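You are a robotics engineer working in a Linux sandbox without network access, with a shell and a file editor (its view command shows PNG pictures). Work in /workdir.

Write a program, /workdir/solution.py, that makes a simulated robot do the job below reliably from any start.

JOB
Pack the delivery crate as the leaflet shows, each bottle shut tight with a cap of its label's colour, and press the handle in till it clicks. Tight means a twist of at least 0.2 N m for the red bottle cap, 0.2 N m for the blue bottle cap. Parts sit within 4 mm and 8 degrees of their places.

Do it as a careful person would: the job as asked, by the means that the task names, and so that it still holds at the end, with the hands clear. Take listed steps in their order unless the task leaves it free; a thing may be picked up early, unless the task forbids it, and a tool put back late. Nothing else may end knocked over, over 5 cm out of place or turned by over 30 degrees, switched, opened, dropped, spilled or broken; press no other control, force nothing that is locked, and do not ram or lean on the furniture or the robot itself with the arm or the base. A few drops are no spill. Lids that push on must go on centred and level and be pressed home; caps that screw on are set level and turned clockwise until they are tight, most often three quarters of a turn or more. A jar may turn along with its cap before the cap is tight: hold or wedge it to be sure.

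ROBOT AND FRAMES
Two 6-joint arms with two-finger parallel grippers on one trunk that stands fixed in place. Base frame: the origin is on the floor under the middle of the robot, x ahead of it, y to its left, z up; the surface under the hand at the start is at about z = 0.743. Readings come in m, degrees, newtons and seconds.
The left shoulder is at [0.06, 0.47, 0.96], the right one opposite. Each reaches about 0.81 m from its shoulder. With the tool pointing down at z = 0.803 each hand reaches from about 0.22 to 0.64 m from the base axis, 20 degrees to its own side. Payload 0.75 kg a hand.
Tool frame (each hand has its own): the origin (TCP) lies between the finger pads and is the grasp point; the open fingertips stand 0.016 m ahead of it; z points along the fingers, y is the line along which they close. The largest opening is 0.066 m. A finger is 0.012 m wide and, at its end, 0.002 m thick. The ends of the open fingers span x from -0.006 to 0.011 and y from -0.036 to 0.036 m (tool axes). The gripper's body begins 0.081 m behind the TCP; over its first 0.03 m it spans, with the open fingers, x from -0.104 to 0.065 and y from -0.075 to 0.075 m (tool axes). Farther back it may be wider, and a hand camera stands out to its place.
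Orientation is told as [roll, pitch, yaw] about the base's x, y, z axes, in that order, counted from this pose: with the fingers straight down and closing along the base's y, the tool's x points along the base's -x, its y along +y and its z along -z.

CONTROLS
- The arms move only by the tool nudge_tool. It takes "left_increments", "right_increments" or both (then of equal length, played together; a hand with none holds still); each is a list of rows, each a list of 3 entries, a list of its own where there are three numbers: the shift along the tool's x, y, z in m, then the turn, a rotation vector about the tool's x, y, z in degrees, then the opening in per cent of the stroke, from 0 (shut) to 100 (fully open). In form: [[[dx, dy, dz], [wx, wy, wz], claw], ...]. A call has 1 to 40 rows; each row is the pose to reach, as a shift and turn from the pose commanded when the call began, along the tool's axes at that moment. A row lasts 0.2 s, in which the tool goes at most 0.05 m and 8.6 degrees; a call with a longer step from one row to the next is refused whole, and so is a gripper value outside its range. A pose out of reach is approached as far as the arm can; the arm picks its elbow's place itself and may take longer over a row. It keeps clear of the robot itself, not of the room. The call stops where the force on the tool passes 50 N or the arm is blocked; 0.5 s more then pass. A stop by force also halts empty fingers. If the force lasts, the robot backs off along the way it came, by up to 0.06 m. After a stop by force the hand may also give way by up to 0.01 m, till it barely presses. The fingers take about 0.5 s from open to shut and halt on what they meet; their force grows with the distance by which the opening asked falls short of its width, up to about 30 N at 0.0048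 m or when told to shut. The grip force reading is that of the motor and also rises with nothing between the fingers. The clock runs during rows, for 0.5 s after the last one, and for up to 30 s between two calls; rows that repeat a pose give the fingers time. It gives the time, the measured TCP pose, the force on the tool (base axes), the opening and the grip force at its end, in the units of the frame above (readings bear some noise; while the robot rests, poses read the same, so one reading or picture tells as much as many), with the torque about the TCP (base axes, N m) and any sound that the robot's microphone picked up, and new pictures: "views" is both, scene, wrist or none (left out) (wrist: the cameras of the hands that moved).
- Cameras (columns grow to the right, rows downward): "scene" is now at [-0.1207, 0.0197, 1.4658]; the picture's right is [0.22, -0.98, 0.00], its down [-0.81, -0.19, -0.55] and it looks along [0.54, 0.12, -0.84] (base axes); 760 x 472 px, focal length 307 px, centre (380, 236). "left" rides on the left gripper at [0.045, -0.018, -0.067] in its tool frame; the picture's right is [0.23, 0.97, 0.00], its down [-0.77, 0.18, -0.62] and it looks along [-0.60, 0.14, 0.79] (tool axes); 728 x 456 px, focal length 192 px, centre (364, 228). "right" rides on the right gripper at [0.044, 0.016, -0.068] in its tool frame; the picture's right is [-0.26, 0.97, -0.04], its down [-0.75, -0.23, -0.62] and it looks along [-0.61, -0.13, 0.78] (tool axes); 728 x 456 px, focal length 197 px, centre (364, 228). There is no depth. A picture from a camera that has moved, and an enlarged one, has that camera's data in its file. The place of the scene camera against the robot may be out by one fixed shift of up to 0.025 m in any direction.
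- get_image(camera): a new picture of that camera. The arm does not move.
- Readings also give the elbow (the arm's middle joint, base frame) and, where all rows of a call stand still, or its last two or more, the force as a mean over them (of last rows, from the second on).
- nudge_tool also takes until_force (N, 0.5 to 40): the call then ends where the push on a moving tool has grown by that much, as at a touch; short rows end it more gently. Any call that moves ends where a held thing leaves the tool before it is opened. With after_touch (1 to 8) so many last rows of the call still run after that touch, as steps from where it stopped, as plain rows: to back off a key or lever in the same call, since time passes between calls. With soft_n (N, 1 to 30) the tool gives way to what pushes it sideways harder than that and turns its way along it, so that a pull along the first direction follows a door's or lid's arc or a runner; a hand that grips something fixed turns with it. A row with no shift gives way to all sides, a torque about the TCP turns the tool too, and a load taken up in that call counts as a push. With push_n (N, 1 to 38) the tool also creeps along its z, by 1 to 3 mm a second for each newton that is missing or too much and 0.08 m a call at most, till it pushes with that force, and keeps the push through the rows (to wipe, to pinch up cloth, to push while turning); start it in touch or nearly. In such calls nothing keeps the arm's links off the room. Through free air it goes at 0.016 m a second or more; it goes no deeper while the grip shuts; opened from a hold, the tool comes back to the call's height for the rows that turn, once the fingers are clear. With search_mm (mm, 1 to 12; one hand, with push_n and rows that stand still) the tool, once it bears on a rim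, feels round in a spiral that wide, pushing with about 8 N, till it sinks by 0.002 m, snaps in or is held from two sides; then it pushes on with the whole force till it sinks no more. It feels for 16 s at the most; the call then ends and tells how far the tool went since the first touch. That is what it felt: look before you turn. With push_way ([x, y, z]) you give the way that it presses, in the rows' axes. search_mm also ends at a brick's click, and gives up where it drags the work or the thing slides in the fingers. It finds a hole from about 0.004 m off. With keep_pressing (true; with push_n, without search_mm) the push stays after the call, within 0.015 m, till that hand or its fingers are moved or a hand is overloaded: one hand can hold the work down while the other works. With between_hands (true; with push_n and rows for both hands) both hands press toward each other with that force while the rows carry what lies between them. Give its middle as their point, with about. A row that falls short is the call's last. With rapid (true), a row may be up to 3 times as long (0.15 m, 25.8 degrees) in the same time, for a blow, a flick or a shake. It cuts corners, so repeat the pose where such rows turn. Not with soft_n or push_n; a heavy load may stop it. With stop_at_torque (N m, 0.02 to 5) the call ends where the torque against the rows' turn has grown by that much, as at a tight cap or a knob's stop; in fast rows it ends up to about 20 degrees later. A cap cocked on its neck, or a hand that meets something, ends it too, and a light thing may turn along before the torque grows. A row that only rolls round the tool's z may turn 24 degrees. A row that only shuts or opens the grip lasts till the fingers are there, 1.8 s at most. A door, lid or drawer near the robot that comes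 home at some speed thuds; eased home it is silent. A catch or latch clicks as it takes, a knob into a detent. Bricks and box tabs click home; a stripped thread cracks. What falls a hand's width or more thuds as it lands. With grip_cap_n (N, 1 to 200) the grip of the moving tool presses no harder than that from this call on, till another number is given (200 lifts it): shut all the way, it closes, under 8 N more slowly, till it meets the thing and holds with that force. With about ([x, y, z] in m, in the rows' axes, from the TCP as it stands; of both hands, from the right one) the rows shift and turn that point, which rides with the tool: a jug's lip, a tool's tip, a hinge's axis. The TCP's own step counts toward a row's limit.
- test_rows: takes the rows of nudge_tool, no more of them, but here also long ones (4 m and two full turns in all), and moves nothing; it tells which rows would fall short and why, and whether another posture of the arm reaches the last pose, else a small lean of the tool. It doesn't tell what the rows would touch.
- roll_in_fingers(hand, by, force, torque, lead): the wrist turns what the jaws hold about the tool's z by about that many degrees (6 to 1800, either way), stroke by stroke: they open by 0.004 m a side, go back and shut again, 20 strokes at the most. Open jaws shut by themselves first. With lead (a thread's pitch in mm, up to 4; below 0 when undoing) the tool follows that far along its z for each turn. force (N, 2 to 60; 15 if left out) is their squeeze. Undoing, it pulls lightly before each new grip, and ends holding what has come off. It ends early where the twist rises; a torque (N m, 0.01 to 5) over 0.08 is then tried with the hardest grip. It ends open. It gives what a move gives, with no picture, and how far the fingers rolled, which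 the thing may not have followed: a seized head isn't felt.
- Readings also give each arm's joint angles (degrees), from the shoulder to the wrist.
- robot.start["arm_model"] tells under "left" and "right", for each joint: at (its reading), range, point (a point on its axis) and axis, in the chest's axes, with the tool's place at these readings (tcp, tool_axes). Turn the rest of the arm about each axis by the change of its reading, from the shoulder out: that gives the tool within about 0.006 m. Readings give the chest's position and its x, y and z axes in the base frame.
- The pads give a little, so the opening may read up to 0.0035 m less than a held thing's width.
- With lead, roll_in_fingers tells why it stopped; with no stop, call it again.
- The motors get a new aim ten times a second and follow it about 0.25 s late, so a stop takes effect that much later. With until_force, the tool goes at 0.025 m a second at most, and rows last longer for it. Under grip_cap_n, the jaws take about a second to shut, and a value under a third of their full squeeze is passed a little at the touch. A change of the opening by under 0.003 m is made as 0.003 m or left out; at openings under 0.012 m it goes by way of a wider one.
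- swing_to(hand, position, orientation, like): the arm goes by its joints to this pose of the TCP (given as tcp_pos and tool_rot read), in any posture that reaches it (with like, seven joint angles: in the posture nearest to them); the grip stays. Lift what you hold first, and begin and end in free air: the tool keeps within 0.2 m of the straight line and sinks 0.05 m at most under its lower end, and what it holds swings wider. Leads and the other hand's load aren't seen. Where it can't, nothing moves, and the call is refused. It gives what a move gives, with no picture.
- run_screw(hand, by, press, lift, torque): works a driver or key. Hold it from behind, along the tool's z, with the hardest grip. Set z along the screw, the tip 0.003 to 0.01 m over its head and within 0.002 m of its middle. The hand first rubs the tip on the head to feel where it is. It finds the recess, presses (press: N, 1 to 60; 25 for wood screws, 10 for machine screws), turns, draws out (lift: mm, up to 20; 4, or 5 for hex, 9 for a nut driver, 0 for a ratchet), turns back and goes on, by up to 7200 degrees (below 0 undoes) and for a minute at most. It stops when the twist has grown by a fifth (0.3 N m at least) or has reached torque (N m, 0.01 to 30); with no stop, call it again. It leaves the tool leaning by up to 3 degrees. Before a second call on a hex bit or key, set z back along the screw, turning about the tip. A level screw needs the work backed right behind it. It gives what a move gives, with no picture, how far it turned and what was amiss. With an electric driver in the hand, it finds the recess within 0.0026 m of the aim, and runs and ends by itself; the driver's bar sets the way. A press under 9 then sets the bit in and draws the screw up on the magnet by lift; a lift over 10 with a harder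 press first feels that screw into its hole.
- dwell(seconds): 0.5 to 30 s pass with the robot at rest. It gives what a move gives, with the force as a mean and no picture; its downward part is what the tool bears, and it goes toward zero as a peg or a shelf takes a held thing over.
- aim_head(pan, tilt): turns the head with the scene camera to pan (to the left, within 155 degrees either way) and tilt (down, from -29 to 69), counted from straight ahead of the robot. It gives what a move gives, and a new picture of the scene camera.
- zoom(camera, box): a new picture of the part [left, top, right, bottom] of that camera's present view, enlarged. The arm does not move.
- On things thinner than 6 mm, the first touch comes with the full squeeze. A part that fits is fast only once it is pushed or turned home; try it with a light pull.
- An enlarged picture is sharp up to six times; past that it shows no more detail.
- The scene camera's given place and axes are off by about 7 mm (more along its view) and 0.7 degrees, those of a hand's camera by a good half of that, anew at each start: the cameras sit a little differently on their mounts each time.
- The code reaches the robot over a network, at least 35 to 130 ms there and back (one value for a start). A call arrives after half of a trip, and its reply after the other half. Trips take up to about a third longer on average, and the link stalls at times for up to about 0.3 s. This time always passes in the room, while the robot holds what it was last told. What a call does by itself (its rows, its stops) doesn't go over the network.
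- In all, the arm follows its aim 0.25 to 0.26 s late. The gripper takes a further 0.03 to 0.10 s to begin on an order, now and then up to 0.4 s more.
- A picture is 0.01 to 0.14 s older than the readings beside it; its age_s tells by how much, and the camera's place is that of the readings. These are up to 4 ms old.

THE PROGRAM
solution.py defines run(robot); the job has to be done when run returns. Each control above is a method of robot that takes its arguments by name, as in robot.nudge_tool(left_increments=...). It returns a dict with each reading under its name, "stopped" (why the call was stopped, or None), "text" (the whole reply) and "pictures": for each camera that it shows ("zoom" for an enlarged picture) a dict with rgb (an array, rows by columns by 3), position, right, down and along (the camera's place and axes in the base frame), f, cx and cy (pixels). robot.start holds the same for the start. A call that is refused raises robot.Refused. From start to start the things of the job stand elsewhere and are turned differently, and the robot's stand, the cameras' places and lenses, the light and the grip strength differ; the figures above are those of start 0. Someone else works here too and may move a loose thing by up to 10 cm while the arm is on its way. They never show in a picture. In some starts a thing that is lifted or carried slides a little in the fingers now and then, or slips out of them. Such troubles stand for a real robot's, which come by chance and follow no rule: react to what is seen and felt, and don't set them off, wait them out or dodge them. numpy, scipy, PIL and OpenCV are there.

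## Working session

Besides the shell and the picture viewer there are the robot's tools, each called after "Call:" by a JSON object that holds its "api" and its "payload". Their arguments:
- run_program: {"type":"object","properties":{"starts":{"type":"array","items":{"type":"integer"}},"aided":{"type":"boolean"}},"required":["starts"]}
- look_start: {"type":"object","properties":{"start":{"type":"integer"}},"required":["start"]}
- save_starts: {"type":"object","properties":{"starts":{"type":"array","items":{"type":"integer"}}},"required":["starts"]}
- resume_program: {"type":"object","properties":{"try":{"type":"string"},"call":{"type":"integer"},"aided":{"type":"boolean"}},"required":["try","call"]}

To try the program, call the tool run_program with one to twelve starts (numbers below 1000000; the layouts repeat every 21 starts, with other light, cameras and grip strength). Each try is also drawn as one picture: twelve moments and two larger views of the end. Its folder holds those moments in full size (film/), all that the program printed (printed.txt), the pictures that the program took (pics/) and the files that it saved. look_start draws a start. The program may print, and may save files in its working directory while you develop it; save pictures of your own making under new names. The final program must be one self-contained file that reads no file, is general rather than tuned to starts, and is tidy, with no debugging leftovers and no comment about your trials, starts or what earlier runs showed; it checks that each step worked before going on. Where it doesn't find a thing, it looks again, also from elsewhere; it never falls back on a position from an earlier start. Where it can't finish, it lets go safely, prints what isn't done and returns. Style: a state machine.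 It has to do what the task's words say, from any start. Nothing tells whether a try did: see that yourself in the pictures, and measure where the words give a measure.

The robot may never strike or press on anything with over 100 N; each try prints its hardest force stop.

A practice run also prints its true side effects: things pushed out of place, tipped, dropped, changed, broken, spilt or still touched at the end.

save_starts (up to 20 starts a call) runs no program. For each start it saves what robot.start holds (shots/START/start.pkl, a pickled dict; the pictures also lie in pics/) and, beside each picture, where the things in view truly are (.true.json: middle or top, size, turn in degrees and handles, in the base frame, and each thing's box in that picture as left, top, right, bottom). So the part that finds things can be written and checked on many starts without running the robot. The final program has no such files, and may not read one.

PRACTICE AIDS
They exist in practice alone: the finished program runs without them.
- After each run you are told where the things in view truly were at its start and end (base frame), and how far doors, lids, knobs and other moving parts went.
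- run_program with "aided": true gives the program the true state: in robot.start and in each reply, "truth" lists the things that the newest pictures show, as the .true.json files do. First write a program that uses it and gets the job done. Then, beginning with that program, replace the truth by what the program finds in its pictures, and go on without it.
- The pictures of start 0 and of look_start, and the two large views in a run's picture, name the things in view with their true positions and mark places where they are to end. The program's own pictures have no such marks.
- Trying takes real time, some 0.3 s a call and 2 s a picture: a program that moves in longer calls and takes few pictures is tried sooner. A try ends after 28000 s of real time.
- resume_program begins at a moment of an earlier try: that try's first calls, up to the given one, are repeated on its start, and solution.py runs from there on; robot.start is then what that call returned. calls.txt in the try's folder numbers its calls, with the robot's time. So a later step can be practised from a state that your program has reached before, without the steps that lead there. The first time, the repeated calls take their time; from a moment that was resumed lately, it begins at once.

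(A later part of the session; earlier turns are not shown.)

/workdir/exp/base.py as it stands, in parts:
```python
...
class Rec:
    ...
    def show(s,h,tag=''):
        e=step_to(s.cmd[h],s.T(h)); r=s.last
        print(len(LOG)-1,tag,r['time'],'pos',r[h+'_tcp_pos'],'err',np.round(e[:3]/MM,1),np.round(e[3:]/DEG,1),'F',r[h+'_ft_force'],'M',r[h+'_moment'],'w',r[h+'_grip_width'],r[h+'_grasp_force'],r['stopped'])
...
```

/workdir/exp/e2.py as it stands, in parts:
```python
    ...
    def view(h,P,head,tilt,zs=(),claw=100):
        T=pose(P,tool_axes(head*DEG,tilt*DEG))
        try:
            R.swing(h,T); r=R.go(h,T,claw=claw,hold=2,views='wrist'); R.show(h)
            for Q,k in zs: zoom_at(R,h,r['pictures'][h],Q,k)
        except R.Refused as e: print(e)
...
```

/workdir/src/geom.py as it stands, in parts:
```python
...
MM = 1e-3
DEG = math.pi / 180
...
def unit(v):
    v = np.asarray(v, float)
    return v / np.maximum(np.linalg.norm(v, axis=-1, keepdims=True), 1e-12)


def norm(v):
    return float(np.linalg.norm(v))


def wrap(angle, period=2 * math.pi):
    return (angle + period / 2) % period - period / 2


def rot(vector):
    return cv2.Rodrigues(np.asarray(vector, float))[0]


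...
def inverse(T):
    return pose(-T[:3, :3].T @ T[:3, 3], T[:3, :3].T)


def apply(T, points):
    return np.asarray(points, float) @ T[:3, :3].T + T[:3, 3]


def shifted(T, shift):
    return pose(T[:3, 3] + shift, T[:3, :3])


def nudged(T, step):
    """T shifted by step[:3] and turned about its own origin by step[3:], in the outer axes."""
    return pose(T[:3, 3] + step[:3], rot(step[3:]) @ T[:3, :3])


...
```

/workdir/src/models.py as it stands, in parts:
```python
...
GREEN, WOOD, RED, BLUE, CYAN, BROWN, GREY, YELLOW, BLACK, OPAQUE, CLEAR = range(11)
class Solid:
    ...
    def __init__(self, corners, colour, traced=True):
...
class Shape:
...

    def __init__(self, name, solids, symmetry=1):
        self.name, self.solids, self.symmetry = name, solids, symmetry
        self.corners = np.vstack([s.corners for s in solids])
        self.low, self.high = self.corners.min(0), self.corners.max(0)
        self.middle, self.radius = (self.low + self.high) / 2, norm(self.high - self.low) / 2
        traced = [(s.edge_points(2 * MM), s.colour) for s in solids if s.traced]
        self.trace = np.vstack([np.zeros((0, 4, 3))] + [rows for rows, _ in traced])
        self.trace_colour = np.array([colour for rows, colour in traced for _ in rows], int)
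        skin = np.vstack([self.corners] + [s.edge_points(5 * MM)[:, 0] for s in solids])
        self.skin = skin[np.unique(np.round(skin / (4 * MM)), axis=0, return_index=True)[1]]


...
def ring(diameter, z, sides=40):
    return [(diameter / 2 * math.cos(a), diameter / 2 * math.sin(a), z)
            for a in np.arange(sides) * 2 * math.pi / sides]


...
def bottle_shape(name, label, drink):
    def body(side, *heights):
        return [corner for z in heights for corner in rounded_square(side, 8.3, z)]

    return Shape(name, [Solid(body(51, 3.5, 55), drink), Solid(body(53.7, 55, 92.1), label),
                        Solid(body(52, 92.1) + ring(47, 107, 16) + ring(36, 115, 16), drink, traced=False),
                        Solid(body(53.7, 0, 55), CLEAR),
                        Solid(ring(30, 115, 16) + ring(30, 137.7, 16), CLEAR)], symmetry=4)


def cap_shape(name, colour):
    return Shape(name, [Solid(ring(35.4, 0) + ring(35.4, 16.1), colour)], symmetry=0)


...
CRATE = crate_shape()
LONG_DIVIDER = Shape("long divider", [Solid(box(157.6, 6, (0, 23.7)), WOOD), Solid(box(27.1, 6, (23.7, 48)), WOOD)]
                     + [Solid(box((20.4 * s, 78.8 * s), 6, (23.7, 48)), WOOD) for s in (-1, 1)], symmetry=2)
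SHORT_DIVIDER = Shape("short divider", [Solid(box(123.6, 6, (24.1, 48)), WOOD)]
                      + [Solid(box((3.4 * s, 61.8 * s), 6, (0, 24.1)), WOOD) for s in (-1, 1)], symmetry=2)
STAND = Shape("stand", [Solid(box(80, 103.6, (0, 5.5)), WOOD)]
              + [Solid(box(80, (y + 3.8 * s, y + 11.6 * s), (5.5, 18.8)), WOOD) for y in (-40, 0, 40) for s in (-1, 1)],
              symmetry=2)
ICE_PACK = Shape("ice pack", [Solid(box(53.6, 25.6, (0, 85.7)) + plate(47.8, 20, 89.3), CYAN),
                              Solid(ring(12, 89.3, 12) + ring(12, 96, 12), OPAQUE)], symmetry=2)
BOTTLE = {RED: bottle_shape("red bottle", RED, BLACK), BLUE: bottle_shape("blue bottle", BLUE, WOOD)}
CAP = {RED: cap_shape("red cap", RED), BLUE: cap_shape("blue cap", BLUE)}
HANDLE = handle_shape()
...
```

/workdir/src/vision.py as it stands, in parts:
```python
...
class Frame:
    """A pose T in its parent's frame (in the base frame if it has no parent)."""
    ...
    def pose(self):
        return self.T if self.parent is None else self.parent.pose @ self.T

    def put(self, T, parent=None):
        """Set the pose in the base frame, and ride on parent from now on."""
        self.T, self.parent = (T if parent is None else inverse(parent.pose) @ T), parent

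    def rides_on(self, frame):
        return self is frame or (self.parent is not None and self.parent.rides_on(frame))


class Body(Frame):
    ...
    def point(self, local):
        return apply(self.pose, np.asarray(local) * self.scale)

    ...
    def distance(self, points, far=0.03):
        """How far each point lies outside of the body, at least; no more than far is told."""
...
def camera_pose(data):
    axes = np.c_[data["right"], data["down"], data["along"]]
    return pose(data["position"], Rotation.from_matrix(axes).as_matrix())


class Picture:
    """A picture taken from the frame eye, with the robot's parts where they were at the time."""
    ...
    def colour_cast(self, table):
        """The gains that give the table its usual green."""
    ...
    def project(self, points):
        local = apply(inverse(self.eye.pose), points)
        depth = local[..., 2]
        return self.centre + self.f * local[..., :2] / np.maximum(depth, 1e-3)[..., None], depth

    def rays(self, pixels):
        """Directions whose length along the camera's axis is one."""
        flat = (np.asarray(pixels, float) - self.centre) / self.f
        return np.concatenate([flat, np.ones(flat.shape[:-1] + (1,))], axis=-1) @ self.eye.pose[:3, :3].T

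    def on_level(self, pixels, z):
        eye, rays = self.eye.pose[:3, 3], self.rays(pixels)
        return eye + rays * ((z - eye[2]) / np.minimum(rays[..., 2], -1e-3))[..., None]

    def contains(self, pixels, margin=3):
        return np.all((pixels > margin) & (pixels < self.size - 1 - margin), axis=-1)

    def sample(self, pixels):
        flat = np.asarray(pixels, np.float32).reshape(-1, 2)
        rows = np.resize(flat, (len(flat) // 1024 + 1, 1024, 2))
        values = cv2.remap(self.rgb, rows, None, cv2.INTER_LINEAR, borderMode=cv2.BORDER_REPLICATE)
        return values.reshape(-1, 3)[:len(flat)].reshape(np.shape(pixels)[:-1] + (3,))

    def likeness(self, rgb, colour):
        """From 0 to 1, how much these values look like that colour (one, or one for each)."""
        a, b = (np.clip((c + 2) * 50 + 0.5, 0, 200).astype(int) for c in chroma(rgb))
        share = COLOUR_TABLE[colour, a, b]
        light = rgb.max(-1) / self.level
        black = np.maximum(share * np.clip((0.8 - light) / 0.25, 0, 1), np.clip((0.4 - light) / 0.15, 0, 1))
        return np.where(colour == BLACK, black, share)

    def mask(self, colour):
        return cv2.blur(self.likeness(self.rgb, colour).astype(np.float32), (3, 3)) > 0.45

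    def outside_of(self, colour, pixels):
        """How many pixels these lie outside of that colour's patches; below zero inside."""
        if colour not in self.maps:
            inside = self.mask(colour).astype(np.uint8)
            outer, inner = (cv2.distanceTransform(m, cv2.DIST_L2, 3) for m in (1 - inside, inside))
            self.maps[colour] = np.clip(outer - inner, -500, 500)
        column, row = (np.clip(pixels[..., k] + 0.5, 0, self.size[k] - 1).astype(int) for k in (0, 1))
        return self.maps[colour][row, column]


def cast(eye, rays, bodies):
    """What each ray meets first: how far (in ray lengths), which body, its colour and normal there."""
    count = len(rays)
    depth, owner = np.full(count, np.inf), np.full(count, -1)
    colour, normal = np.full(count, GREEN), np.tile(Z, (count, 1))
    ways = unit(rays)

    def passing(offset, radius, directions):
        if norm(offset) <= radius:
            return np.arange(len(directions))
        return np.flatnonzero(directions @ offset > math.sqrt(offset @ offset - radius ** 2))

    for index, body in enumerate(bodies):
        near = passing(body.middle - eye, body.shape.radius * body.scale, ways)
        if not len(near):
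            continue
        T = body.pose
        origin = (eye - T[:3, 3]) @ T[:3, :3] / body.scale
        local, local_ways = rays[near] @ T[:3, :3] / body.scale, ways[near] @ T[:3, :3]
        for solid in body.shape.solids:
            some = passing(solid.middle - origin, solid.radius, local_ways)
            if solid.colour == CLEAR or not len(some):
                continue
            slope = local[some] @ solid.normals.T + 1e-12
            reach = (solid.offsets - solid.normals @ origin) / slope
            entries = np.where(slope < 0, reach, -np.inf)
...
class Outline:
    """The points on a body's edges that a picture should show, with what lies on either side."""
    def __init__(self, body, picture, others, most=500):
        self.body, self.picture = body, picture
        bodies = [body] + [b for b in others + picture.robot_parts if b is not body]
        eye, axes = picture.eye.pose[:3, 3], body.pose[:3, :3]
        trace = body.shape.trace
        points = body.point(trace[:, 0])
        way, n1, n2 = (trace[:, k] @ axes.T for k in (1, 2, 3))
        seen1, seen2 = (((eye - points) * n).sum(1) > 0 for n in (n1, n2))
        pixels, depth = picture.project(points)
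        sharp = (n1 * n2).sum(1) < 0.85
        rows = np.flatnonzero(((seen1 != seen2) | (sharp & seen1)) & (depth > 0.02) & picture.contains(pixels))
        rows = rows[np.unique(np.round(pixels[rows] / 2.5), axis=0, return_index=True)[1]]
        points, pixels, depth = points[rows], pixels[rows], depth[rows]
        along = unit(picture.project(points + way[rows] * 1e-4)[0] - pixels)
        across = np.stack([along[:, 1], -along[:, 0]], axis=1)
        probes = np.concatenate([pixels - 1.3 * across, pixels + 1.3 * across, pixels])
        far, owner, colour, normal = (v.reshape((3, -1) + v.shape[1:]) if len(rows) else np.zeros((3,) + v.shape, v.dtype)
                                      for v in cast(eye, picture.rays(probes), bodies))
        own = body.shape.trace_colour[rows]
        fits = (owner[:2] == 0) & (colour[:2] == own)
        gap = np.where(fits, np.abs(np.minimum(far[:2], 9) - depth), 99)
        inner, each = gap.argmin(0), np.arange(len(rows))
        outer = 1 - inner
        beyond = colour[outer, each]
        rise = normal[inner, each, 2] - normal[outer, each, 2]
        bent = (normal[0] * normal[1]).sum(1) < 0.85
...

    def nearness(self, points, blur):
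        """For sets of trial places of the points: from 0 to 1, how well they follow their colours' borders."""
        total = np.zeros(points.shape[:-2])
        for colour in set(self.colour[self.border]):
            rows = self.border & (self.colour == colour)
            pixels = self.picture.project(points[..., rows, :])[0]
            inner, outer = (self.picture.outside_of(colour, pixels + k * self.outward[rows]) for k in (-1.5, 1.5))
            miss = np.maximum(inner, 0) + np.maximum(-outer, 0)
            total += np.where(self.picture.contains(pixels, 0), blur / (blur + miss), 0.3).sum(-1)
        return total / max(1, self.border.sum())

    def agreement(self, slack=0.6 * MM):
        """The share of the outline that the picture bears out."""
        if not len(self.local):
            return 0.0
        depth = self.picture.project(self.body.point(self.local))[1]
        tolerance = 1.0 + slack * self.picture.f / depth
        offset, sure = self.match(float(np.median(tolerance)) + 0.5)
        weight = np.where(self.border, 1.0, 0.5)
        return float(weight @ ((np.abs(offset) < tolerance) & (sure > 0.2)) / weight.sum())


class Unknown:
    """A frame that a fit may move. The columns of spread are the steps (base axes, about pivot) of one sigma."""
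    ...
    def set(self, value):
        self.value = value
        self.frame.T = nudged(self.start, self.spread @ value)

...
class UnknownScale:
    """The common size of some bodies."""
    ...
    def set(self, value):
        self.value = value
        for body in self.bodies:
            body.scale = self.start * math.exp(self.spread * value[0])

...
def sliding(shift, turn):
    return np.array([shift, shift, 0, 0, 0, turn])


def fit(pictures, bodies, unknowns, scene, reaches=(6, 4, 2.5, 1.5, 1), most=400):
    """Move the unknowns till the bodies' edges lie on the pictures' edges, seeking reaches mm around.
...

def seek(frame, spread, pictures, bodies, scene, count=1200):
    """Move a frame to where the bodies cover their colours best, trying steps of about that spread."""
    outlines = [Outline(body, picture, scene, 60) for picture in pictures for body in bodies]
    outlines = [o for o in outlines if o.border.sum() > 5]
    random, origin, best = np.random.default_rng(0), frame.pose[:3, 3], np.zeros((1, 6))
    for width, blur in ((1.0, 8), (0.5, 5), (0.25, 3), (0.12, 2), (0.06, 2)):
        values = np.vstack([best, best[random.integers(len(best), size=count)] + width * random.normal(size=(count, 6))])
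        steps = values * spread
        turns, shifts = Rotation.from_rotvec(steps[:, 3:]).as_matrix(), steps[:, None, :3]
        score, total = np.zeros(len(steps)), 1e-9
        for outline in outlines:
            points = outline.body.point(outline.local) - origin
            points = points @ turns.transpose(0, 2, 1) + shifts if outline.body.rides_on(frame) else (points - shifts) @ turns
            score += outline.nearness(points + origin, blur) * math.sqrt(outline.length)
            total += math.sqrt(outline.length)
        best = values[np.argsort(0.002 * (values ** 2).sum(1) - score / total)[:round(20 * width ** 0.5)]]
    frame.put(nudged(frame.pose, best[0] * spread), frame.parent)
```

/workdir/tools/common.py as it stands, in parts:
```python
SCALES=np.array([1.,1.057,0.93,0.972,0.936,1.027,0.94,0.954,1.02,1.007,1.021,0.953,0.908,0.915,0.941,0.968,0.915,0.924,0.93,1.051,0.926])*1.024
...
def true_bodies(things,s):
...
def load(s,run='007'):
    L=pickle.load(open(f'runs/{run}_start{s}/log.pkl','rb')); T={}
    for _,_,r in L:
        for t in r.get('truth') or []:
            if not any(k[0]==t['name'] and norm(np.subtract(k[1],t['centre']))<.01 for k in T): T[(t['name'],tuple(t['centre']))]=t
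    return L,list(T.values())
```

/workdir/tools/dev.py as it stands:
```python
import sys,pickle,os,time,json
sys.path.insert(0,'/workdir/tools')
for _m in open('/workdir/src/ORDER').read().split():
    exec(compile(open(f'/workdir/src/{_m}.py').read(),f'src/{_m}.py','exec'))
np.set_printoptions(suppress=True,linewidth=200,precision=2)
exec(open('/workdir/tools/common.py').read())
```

View /workdir/tmp/g5.png

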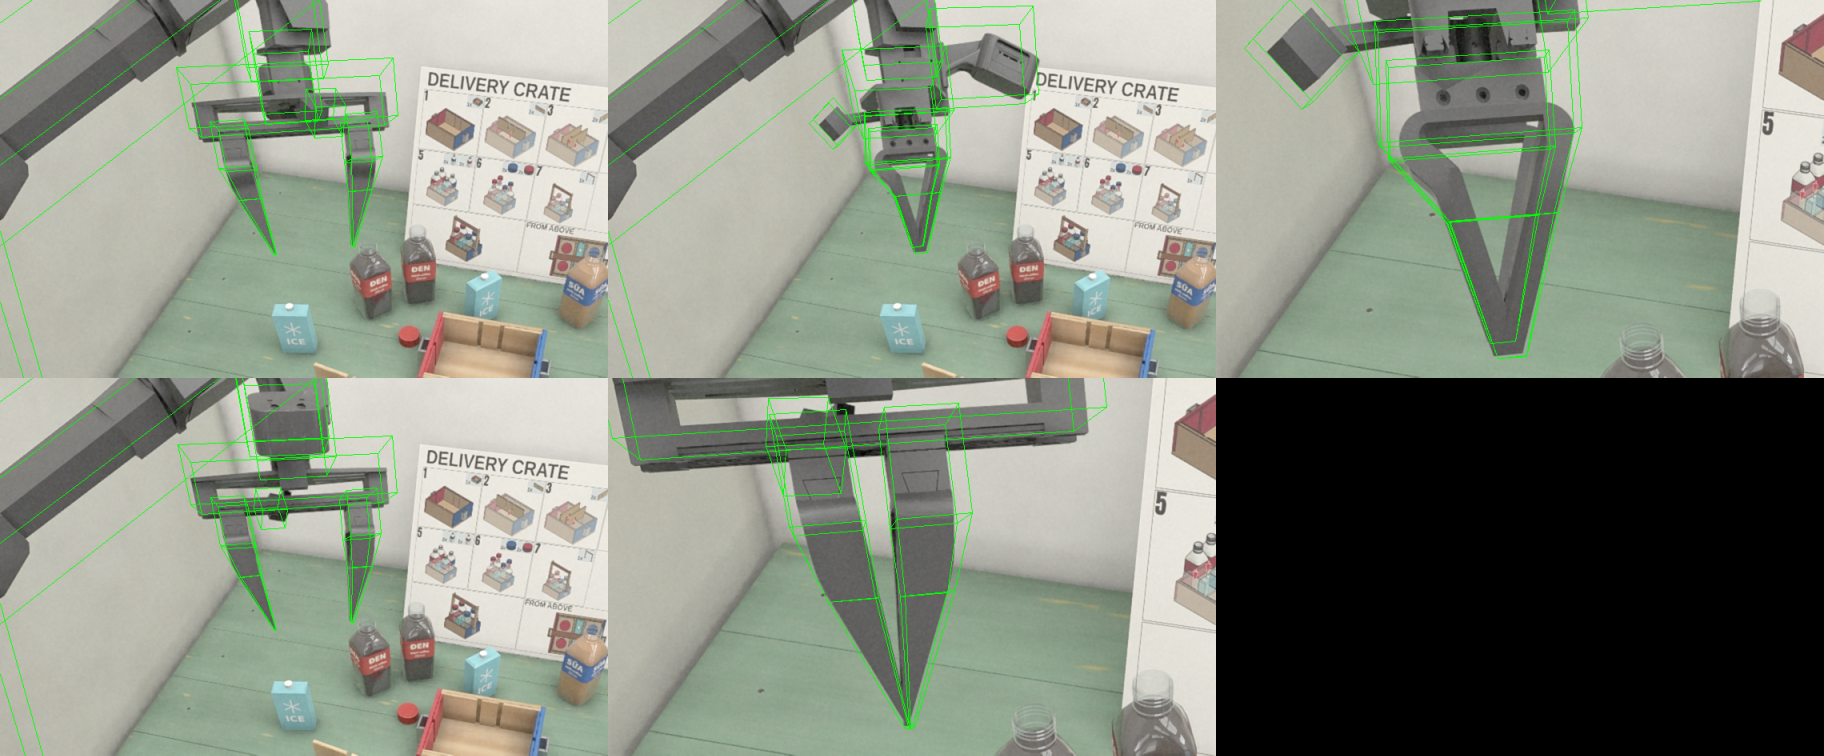

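```bash
cd /workdir && python3 - <<'EOF'
s=open('src/vision.py').read()
a=s.index('    def mask(self, colour)'); b=s.index('def cast(')
s=s[:a]+'''    def mask(self, colour):
        return cv2.blur(self.likeness(self.rgb, colour).astype(np.float32), (3, 3)) > 0.45

    def cells(self, pixels):
        return tuple(np.clip(pixels[..., k] + 0.5, 0, self.size[k] - 1).astype(int) for k in (1, 0))

    def outside_of(self, colour, pixels):
        """How many pixels these lie outside of that colour's patches; below zero inside."""
        if colour not in self.maps:
            inside = self.mask(colour).astype(np.uint8)
            outer, inner = (cv2.distanceTransform(m, cv2.DIST_L2, 3) for m in (1 - inside, inside))
            self.maps[colour] = np.clip(np.round(outer - inner), -120, 120).astype(np.int8)
        return self.maps[colour][self.cells(pixels)].astype(np.float32)

    def off_edge(self, pixels, normals):
        """How many pixels these lie from an edge that faces their way."""
        if "edges" not in self.maps:
            grey = np.sqrt(self.rgb.max(-1) / self.level) * 400
            du, dv = (cv2.Sobel(grey, cv2.CV_32F, *order) for order in ((1, 0), (0, 1)))
            edges, facing = cv2.Canny(du.astype(np.int16), dv.astype(np.int16), 50, 110) > 0, np.arctan2(dv, du)
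            gaps = [cv2.distanceTransform(np.uint8(~edges | (abs(wrap(facing - k * math.pi / 8, math.pi)) > 0.4)), cv2.DIST_L2, 3)
                    for k in range(8)]
            self.maps["edges"] = np.minimum(gaps, 120).astype(np.uint8)
        facing = np.round(np.arctan2(normals[:, 1], normals[:, 0]) * 8 / math.pi).astype(int) % 8
        return self.maps["edges"][(facing, *self.cells(pixels))].astype(np.float32)

    def patches(self, colour, scene):
        """The pixels of each patch of that colour which the scene's bodies do not account for."""
        mask = self.mask(colour)[::2, ::2]
        pixels = np.argwhere(mask)[:, ::-1] * 2
        taken = np.zeros_like(mask)
        taken[mask] = np.isin(cast(self.eye.pose[:3, 3], self.rays(pixels), scene)[2], (colour, BROWN, OPAQUE))
        left = mask & ~ndimage.binary_dilation(taken, iterations=2)
        labels, count = ndimage.label(ndimage.binary_dilation(left))
        return [np.argwhere((labels == k) & left)[:, ::-1] * 2 for k in np.flatnonzero(np.bincount(labels[left]) > 12)]


'''+s[b:]
a=s.index('    def nearness(self'); b=s.index('    def agreement(')
s=s[:a]+'''    def nearness(self, points, blur):
        """For sets of trial places of the points: from 0 to 1, how well they follow the picture's edges."""
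        picture = self.picture
        pixels = picture.project(points)[0]
        miss = np.zeros(pixels.shape[:-1], np.float32)
        for colour in set(self.colour):
            rows = self.colour == colour
            miss[:, rows] = np.maximum(0, picture.outside_of(colour, pixels[:, rows] - 1.5 * self.outward[rows]))
            rows &= self.border
            miss[:, rows] += np.maximum(0, -picture.outside_of(colour, pixels[:, rows] + 1.5 * self.outward[rows]))
        miss[:, ~self.border] += picture.off_edge(pixels[:, ~self.border], self.outward[~self.border])
        return np.where(picture.contains(pixels, 0), blur / (blur + miss), 0.3).mean(-1)

'''+s[b:]
s=s.replace('''        eye, axes = picture.eye.pose[:3, 3], body.pose[:3, :3]
        trace = body.shape.trace
''','''        eye, axes = picture.eye.pose[:3, 3], body.pose[:3, :3]
        trace = body.shape.trace[:None if picture.may_show(body) else 0]
''')
s=s.replace('''    def sample(self, pixels):''','''    def may_show(self, body):
        pixels, depth = self.project(body.point(body.shape.corners))
        return depth.max() > 0 and np.all(pixels.max(0) > 0) and np.all(pixels.min(0) < self.size)

    def sample(self, pixels):''')
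s=s.replace('''    ways = unit(rays)

''','''    ways = unit(rays)
    bodies = bodies if count else []

''')
s=s.replace('''(v.reshape((3, -1) + v.shape[1:]) if len(rows) else np.zeros((3,) + v.shape, v.dtype)
                                      for v in cast(eye, picture.rays(probes), bodies))''','''(v.reshape((3, len(rows)) + v.shape[1:]) for v in cast(eye, picture.rays(probes), bodies))''')
a=s.index('def seek(')
s=s[:a]+'''def seek(frame, spread, pictures, bodies, scene, count=1200, pivot=None):
    """Move a frame to where the bodies follow the pictures' edges best, trying steps of about that spread."""
    outlines = [Outline(body, picture, scene, 60) for picture in pictures for body in bodies]
    outlines = [o for o in outlines if o.length > 5]
    weights = np.sqrt([o.length for o in outlines])
    random, best = np.random.default_rng(0), np.zeros((1, 6))
    pivot = frame.pose[:3, 3] if pivot is None else pivot
    spread = np.diag(spread) if np.ndim(spread) == 1 else spread
    for width, blur in ((1.0, 8), (0.5, 5), (0.25, 3), (0.12, 2), (0.06, 2)):
        values = np.vstack([best, best[random.integers(len(best), size=count)] + width * random.normal(size=(count, 6))])
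        steps = values @ spread.T
        turns, shifts = Rotation.from_rotvec(steps[:, 3:]).as_matrix(), steps[:, None, :3]
        score = -0.002 * (values ** 2 * spread.any(0)).sum(1)
        for outline, weight in zip(outlines, weights):
            points = outline.body.point(outline.local) - pivot
            points = points @ turns.transpose(0, 2, 1) + shifts if outline.body.rides_on(frame) else (points - shifts) @ turns
            score += outline.nearness(points + pivot, blur) * weight / weights.sum()
        best = values[np.argsort(-score)[:round(20 * width ** 0.5)]]
    frame.put(nudged(pose(pivot), spread @ best[0]) @ shifted(frame.pose, -pivot), frame.parent)
    return score.max()


def support(body, pictures, scene):
    """The share of a body's outline that the pictures bear out, and how many of its points they should show."""
    outlines = [Outline(body, picture, scene, 200) for picture in pictures]
    length = sum(o.length for o in outlines)
    return sum(o.agreement() * o.length for o in outlines) / max(1, length), length


def hunt(shape, scale, table, view, pictures, scene, rests=(np.eye(3),)):
    """Where a thing of that shape may lie on the table, going by a view: (support, body), the best first."""
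    found, size = [], 2 * shape.radius * scale
    colour = shape.colour
    for patch in view.patches(colour, scene):
        trials = []
        for rest in rests:
            marked = shape.trace[shape.trace_colour == colour, 0]
            mark = (marked.min(0) + marked.max(0)) / 2 * scale
            height = (rest @ mark)[2] - (shape.corners @ rest[2]).min() * scale
            spots = view.on_level(patch, table.T[2, 3] + height)
            spot, extent = (spots.min(0) + spots.max(0)) / 2, np.ptp(spots, axis=0).max()
            if not (0.12 * size < extent < 0.15 + 2 * size and 0.1 < spot[0] < 0.85 and abs(spot[1]) < 0.65):
                continue
            count = math.ceil(16 / shape.symmetry) if shape.symmetry else 1
            for yaw in np.arange(count) * math.pi / 8:
                turn = rot(Z * yaw) @ rest
                body = Body(shape, inverse(table.T) @ pose(spot - turn @ mark, turn), table, scale)
                spread = sliding(0.008 + 0.12 * extent, 9 * DEG * (count > 1))
                trials.append((seek(body, spread, [view], [body], scene, 300, spot), body))
        for score, body in sorted(trials, key=lambda trial: -trial[0])[:2]:
            if score > 0.4:
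                fit(pictures, [body], [Unknown(body, sliding(5 * MM, 5 * DEG), body.middle)], scene, (4, 2, 1), 150)
                share, length = support(body, pictures, scene)
                found.append((share * length / (length + 10), body))
    return sorted(found, key=lambda item: -item[0])
'''
open('src/vision.py','w').write(s)
s=open('src/models.py').read()
s=s.replace('''    def __init__(self, name, solids, symmetry=1):
        self.name, self.solids, self.symmetry = name, solids, symmetry''','''    def __init__(self, name, solids, symmetry=1, colour=WOOD):
        self.name, self.solids, self.symmetry, self.colour = name, solids, symmetry, colour''')
s=s.replace("symmetry=4)","symmetry=4, colour=label)").replace("symmetry=0)","symmetry=0, colour=colour)").replace("ring(12, 96, 12), OPAQUE)], symmetry=2)","ring(12, 96, 12), OPAQUE)], symmetry=2, colour=CYAN)")
open('src/models.py','w').write(s)
EOF
cat > tools/t14.py <<'EOF'
from dev import *
from multiprocessing import Pool
CAM=pickle.load(open('tmp/cams.pkl','rb'))
def overview(L):
    ds=[L[i][2]['pictures']['zoom'] for i in range(4,8)]; d0=ds[0]; im=np.zeros((960,1540,3),np.uint8)
    for d in ds:
        u,v=round(d0['cx']-d['cx']),round(d0['cy']-d['cy']); im[v:v+472,u:u+760]=d['rgb']
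    return {**d0,'rgb':cv2.resize(im[:936,:1512],None,fx=.5,fy=.5,interpolation=cv2.INTER_AREA),'f':d0['f']/2,'cx':d0['cx']/2,'cy':d0['cy']/2}
def overlap(a,b): return min(a.distance(b.point(b.shape.skin)).min(),b.distance(a.point(a.shape.skin)).min())<-1.5*MM or norm(a.middle-b.middle)<.012 and a.shape is b.shape
def one(s):
    L,T=load(s); B=true_bodies(T,SCALES[s]); t0=time.time()
    d=overview(L); cam=Frame(camera_pose(d)); table=Frame(pose([0,0,.738])); g=Picture(d,cam,1,[]).colour_cast(.74)
    W=Picture(d,cam,g,[]); tiles=[Picture(L[i][2]['pictures']['zoom'],cam,g,[]) for i in range(4,8)]
    c=[]
    for _,b in hunt(CRATE,1.0,table,W,tiles,[])[:3]:
        fit(tiles,[b],[Unknown(b,sliding(.01,.1)),UnknownScale([b],.05)],[],(8,6,4,3,2,1)); c.append((support(b,tiles,[])[0],b))
    sc,crate=max(c,key=lambda t:t[0]); scene=[crate]; out='%d crate %.2f sc %.3f |'%(s,sc,crate.scale/SCALES[s])
    E=CAM[s]@inverse(cam.T)
    def err(b):
        e=CAM[s][:3,3]; p=e+(apply(E,b.middle)-e)*k; return min([norm((p-t.middle)[:2]) for t in B if t.shape is b.shape]+[.999])/MM
    k=(CAM[s][2,3]-min(b.pose[2,3] for b in B))/(cam.T[2,3]-.738)
    for sh,n in ((HANDLE,1),(ICE_PACK,2),(BOTTLE[BLUE],2),(BOTTLE[RED],2),(SHORT_DIVIDER,1),(LONG_DIVIDER,1),(SHORT_DIVIDER,1),(STAND,1),(CAP[RED],2),(CAP[BLUE],2)):
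        out+=' '+''.join(w[0] for w in sh.name.upper().split()); m=0
        for sc,b in hunt(sh,crate.scale,table,W,tiles,scene):
            if any(overlap(b,o) for o in scene if sh is not STAND): continue
            m+=1
            if m>n or sc<.35: out+=' (%.2f)'%sc; break
            scene.append(b); out+=' %.2f'%sc+('' if err(b)<8 else '!%d'%err(b))
    print(out,'%.0fs'%(time.time()-t0),flush=True)
if __name__=='__main__': Pool(2).map(one,range(21),1)
EOF
export OMP_NUM_THREADS=1 OPENBLAS_NUM_THREADS=1; time python3 tools/t14.py
```

```text
1 crate 0.87 sc 1.008 | H (0.22) IP 0.93 0.88 BB 0.80 0.65 RB 0.75 0.60!10 (0.24) SD 0.55!50 (0.40) LD 0.76 (0.39) SD 0.40!445 (0.36) S 0.48!19 (0.35) RC 0.87 0.86 (0.29) BC 0.87 0.87 (0.29) 9s
0 crate 0.98 sc 0.998 | H (0.26) IP 0.94 0.93 BB 0.82 0.79 (0.20) RB 0.71 0.71 (0.45) SD 0.60!48 (0.59) LD 0.87 (0.47) SD 0.89!46 (0.56) S 0.60 (0.58) RC 0.87 0.83 (0.31) BC 0.87 0.87 (0.33) 10s
2 crate 0.95 sc 0.996 | H (0.22) IP 0.93 0.91 (0.27) BB 0.70 0.70 (0.17) RB 0.71 0.52 (0.24) SD 0.59!44 (0.48) LD 0.79 (0.44) SD 0.48!506 (0.44) S 0.61 (0.59) RC 0.86 0.85 (0.32) BC 0.86 0.83 (0.31) 9s
3 crate 0.97 sc 1.002 | H (0.28) IP 0.92 0.91!10 (0.18) BB 0.79 0.75 (0.21) RB 0.70 0.52 (0.21) SD 0.63!48 (0.58) LD 0.81!11 (0.60) SD 0.58!909 (0.55) S 0.64 (0.60) RC 0.73 0.69 (0.32) BC 0.83 0.80 (0.32) 13s
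4 crate 0.89 sc 0.981 | H 0.38!460 (0.13) IP 0.92 0.92 (0.20) BB 0.72 0.71 (0.16) RB 0.49 0.47 (0.28) SD 0.62!44 (0.43) LD 0.75 (0.43) SD 0.56 (0.43) S 0.69 (0.68) RC 0.85 0.83 (0.32) BC 0.85 0.77 (0.30) 8s
5 crate 0.97 sc 0.981 | H (0.22) IP 0.94 0.86 (0.18) BB 0.73 0.72 (0.29) RB 0.73 0.66 (0.23) SD 0.56!45 (0.45) LD 0.44!377 (0.25) SD 0.45!507 (0.42) S 0.56 (0.29) RC 0.84 0.84 (0.35) BC 0.86 0.82 (0.44) 6s
6 crate 0.97 sc 1.005 | H (0.16) IP 0.93 0.89 (0.19) BB 0.64 0.63 RB 0.68 0.47 (0.43) SD 0.84!401 (0.56) LD 0.77 (0.68) SD 0.46!889 (0.39) S 0.61 (0.57) RC 0.86 0.86 (0.32) BC 0.84 0.83 (0.35) 8s
7 crate 0.95 sc 1.002 | H (0.17) IP 0.93 0.91 (0.15) BB 0.87 0.63 (0.16) RB 0.61 0.60 (0.26) SD 0.41!537 (0.36) LD 0.59 (0.37) SD 0.38 (0.36) S 0.73 (0.72) RC 0.85 0.84 (0.39) BC 0.87 0.86 (0.27) 8s
9 crate 0.91 sc 1.002 | H (0.17) IP 0.92 0.80 (0.29) BB 0.71 0.63 (0.29) RB 0.75 0.57 (0.31) SD 0.53!40 (0.49) LD 0.65 (0.39) SD 0.49!409 (0.38) S 0.52 (0.47) RC 0.86 0.84 (0.20) BC 0.87 0.85 (0.21) 6s
8 crate 0.92 sc 0.999 | H (0.31) IP 0.92 0.83 BB 0.81 0.62 RB 0.66 0.56 (0.24) SD 0.85!433 (0.78) LD 0.91!9 (0.62) SD 0.88!49 (0.63) S 0.59 (0.56) RC 0.86 0.63 (0.30) BC 0.85 0.84 (0.28) 10s
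10 crate 0.92 sc 0.976 | H (0.17) IP 0.91 0.90 (0.25) BB 0.82 0.74 (0.22) RB 0.75 0.68 (0.25) SD 0.57!47 (0.39) LD 0.87 (0.35) SD 0.88!47 (0.39) S 0.48 (0.44) RC 0.86 0.86 (0.29) BC 0.87 0.85 (0.32) 6s
11 crate 0.88 sc 0.984 | H (0.16) IP 0.93 0.93 BB 0.87 0.69 (0.10) RB 0.89 0.72 (0.24) SD 0.59!40 (0.50) LD 0.80 (0.49) SD 0.86!47 (0.50) S 0.68 (0.68) RC 0.84 0.62 (0.31) BC 0.86 0.86 (0.33) 6s
12 crate 0.92 sc 1.003 | H (0.16) IP 0.92 0.87 (0.22) BB 0.83 0.74 (0.10) RB 0.74 0.45 (0.28) SD 0.54!25 (0.41) LD 0.84 (0.41) SD 0.57!32 (0.41) S 0.49!20 (0.30) RC 0.81 0.78 (0.34) BC 0.86 0.85 (0.30) 8s
13 crate 0.98 sc 0.974 | H (0.21) IP 0.92 0.91 BB 0.82 0.79 RB 0.87 0.41!9 (0.29) SD 0.62!40 (0.47) LD 0.76 (0.55) SD 0.58 (0.47) S 0.80 (0.75) RC 0.85 0.83 (0.30) BC (0.32) 13s
14 crate 0.92 sc 0.999 | H (0.21) IP 0.94 0.93 (0.25) BB 0.80 0.79 (0.38) RB 0.81 0.60 (0.33) SD 0.61!54 (0.61) LD 0.85 (0.46) SD 0.54 (0.42) S 0.84 (0.83) RC 0.85 0.53 (0.27) BC 0.85 0.77 (0.26) 6s
15 crate 0.93 sc 0.983 | H (0.17) IP 0.89 0.89 (0.19) BB 0.74 0.67 (0.34) RB 0.56 0.49 (0.27) SD 0.72!45 (0.42) LD 0.89 (0.40) SD 0.42!569 (0.38) S 0.51 (0.40) RC 0.86 0.75 (0.36) BC 0.86 0.86 (0.16) 7s
16 crate 0.91 sc 1.017 | H (0.19) IP 0.89!13 0.71!12 (0.18) BB 0.88!13 0.85!11 (0.35) RB 0.79!9 0.58 (0.33) SD 0.61!63 (0.45) LD 0.88 (0.47) SD 0.44!405 (0.43) S 0.62!41 (0.61) RC 0.86 0.85 (0.34) BC 0.87 0.81!8 (0.35) 9s
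17 crate 0.92 sc 0.981 | H (0.22) IP 0.91 0.90 (0.16) BB 0.84 0.83 RB 0.76 0.62 (0.22) SD 0.77 (0.72) LD 0.87 (0.37) SD 0.39!550 (0.39) S 0.78 (0.75) RC 0.86 0.86 (0.31) BC 0.85 0.84 (0.24) 8s
19 crate 0.91 sc 0.994 | H (0.16) IP 0.93 0.88 BB 0.86 0.67 RB 0.85 0.60 (0.22) SD 0.64!53 (0.62) LD 0.92 (0.48) SD 0.68!47 (0.55) S 0.62 (0.60) RC 0.86 0.86 (0.50) BC 0.84 0.72 (0.51) 7s
18 crate 0.96 sc 0.991 | H (0.17) IP 0.72 0.68 (0.09) BB 0.88 0.86 (0.12) RB 0.79 0.70 (0.34) SD 0.61!44 (0.39) LD 0.88 (0.45) SD 0.55 (0.39) S 0.62 (0.52) RC 0.86 0.85 (0.35) BC 0.85 0.85 (0.31) 13s
20 crate 0.98 sc 0.972 | H (0.13) IP 0.92 0.91 BB 0.86 0.82 RB 0.63 0.48 (0.28) SD 0.57!46 (0.48) LD 0.78!9 (0.46) SD 0.47 (0.40) S 0.47 (0.47) RC 0.85 0.83 (0.34) BC 0.84 0.83 (0.33) 8s
real	1m32.548s
user	2m56.491s
sys	0m0.327s
```

```bash
cd /workdir && ls . src tools exp tmp runs | head -150
```

```text
.:
exp
pics
runs
shots
solution.py
src
start0
tmp
tools

exp:
base.py
e1.py
e2.py
e3.py
e4.py
e5.py

runs:
003_start0
005_start0
006_start0
007_start0
007_start1
007_start10
007_start11
007_start12
007_start13
007_start14
007_start15
007_start16
007_start17
007_start18
007_start19
007_start2
007_start20
007_start3
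007_start4
007_start5
007_start6
007_start7
007_start8
007_start9
008_start11
008_start12
008_start13
008_start14
008_start15
008_start16
008_start17
008_start18
008_start19
008_start20
009_start0
009_start4
009_start9
010_start0

src:
ORDER
geom.py
models.py
vision.py

tmp:
P.pkl
T0.pkl
a.png
b.png
cams.pkl
g1.png
g2.png
g3.png
g4.png
g5.png
layouts.png
layouts.txt
m10.png
m11.png
o1.png
o2.png
o3.png
o4.png
o5.png
shape.pkl
views.pkl

tools:
bundle.py
common.py
dev.py
dump.py
jerr.py
layouts.py
mont.py
reach.py
shapefit.py
t1.py
t10.py
t11.py
t12.py
t13.py
t14.py
t2.py
t3.py
t4.py
t5.py
t6.py
t7.py
t8.py
t9.py
```

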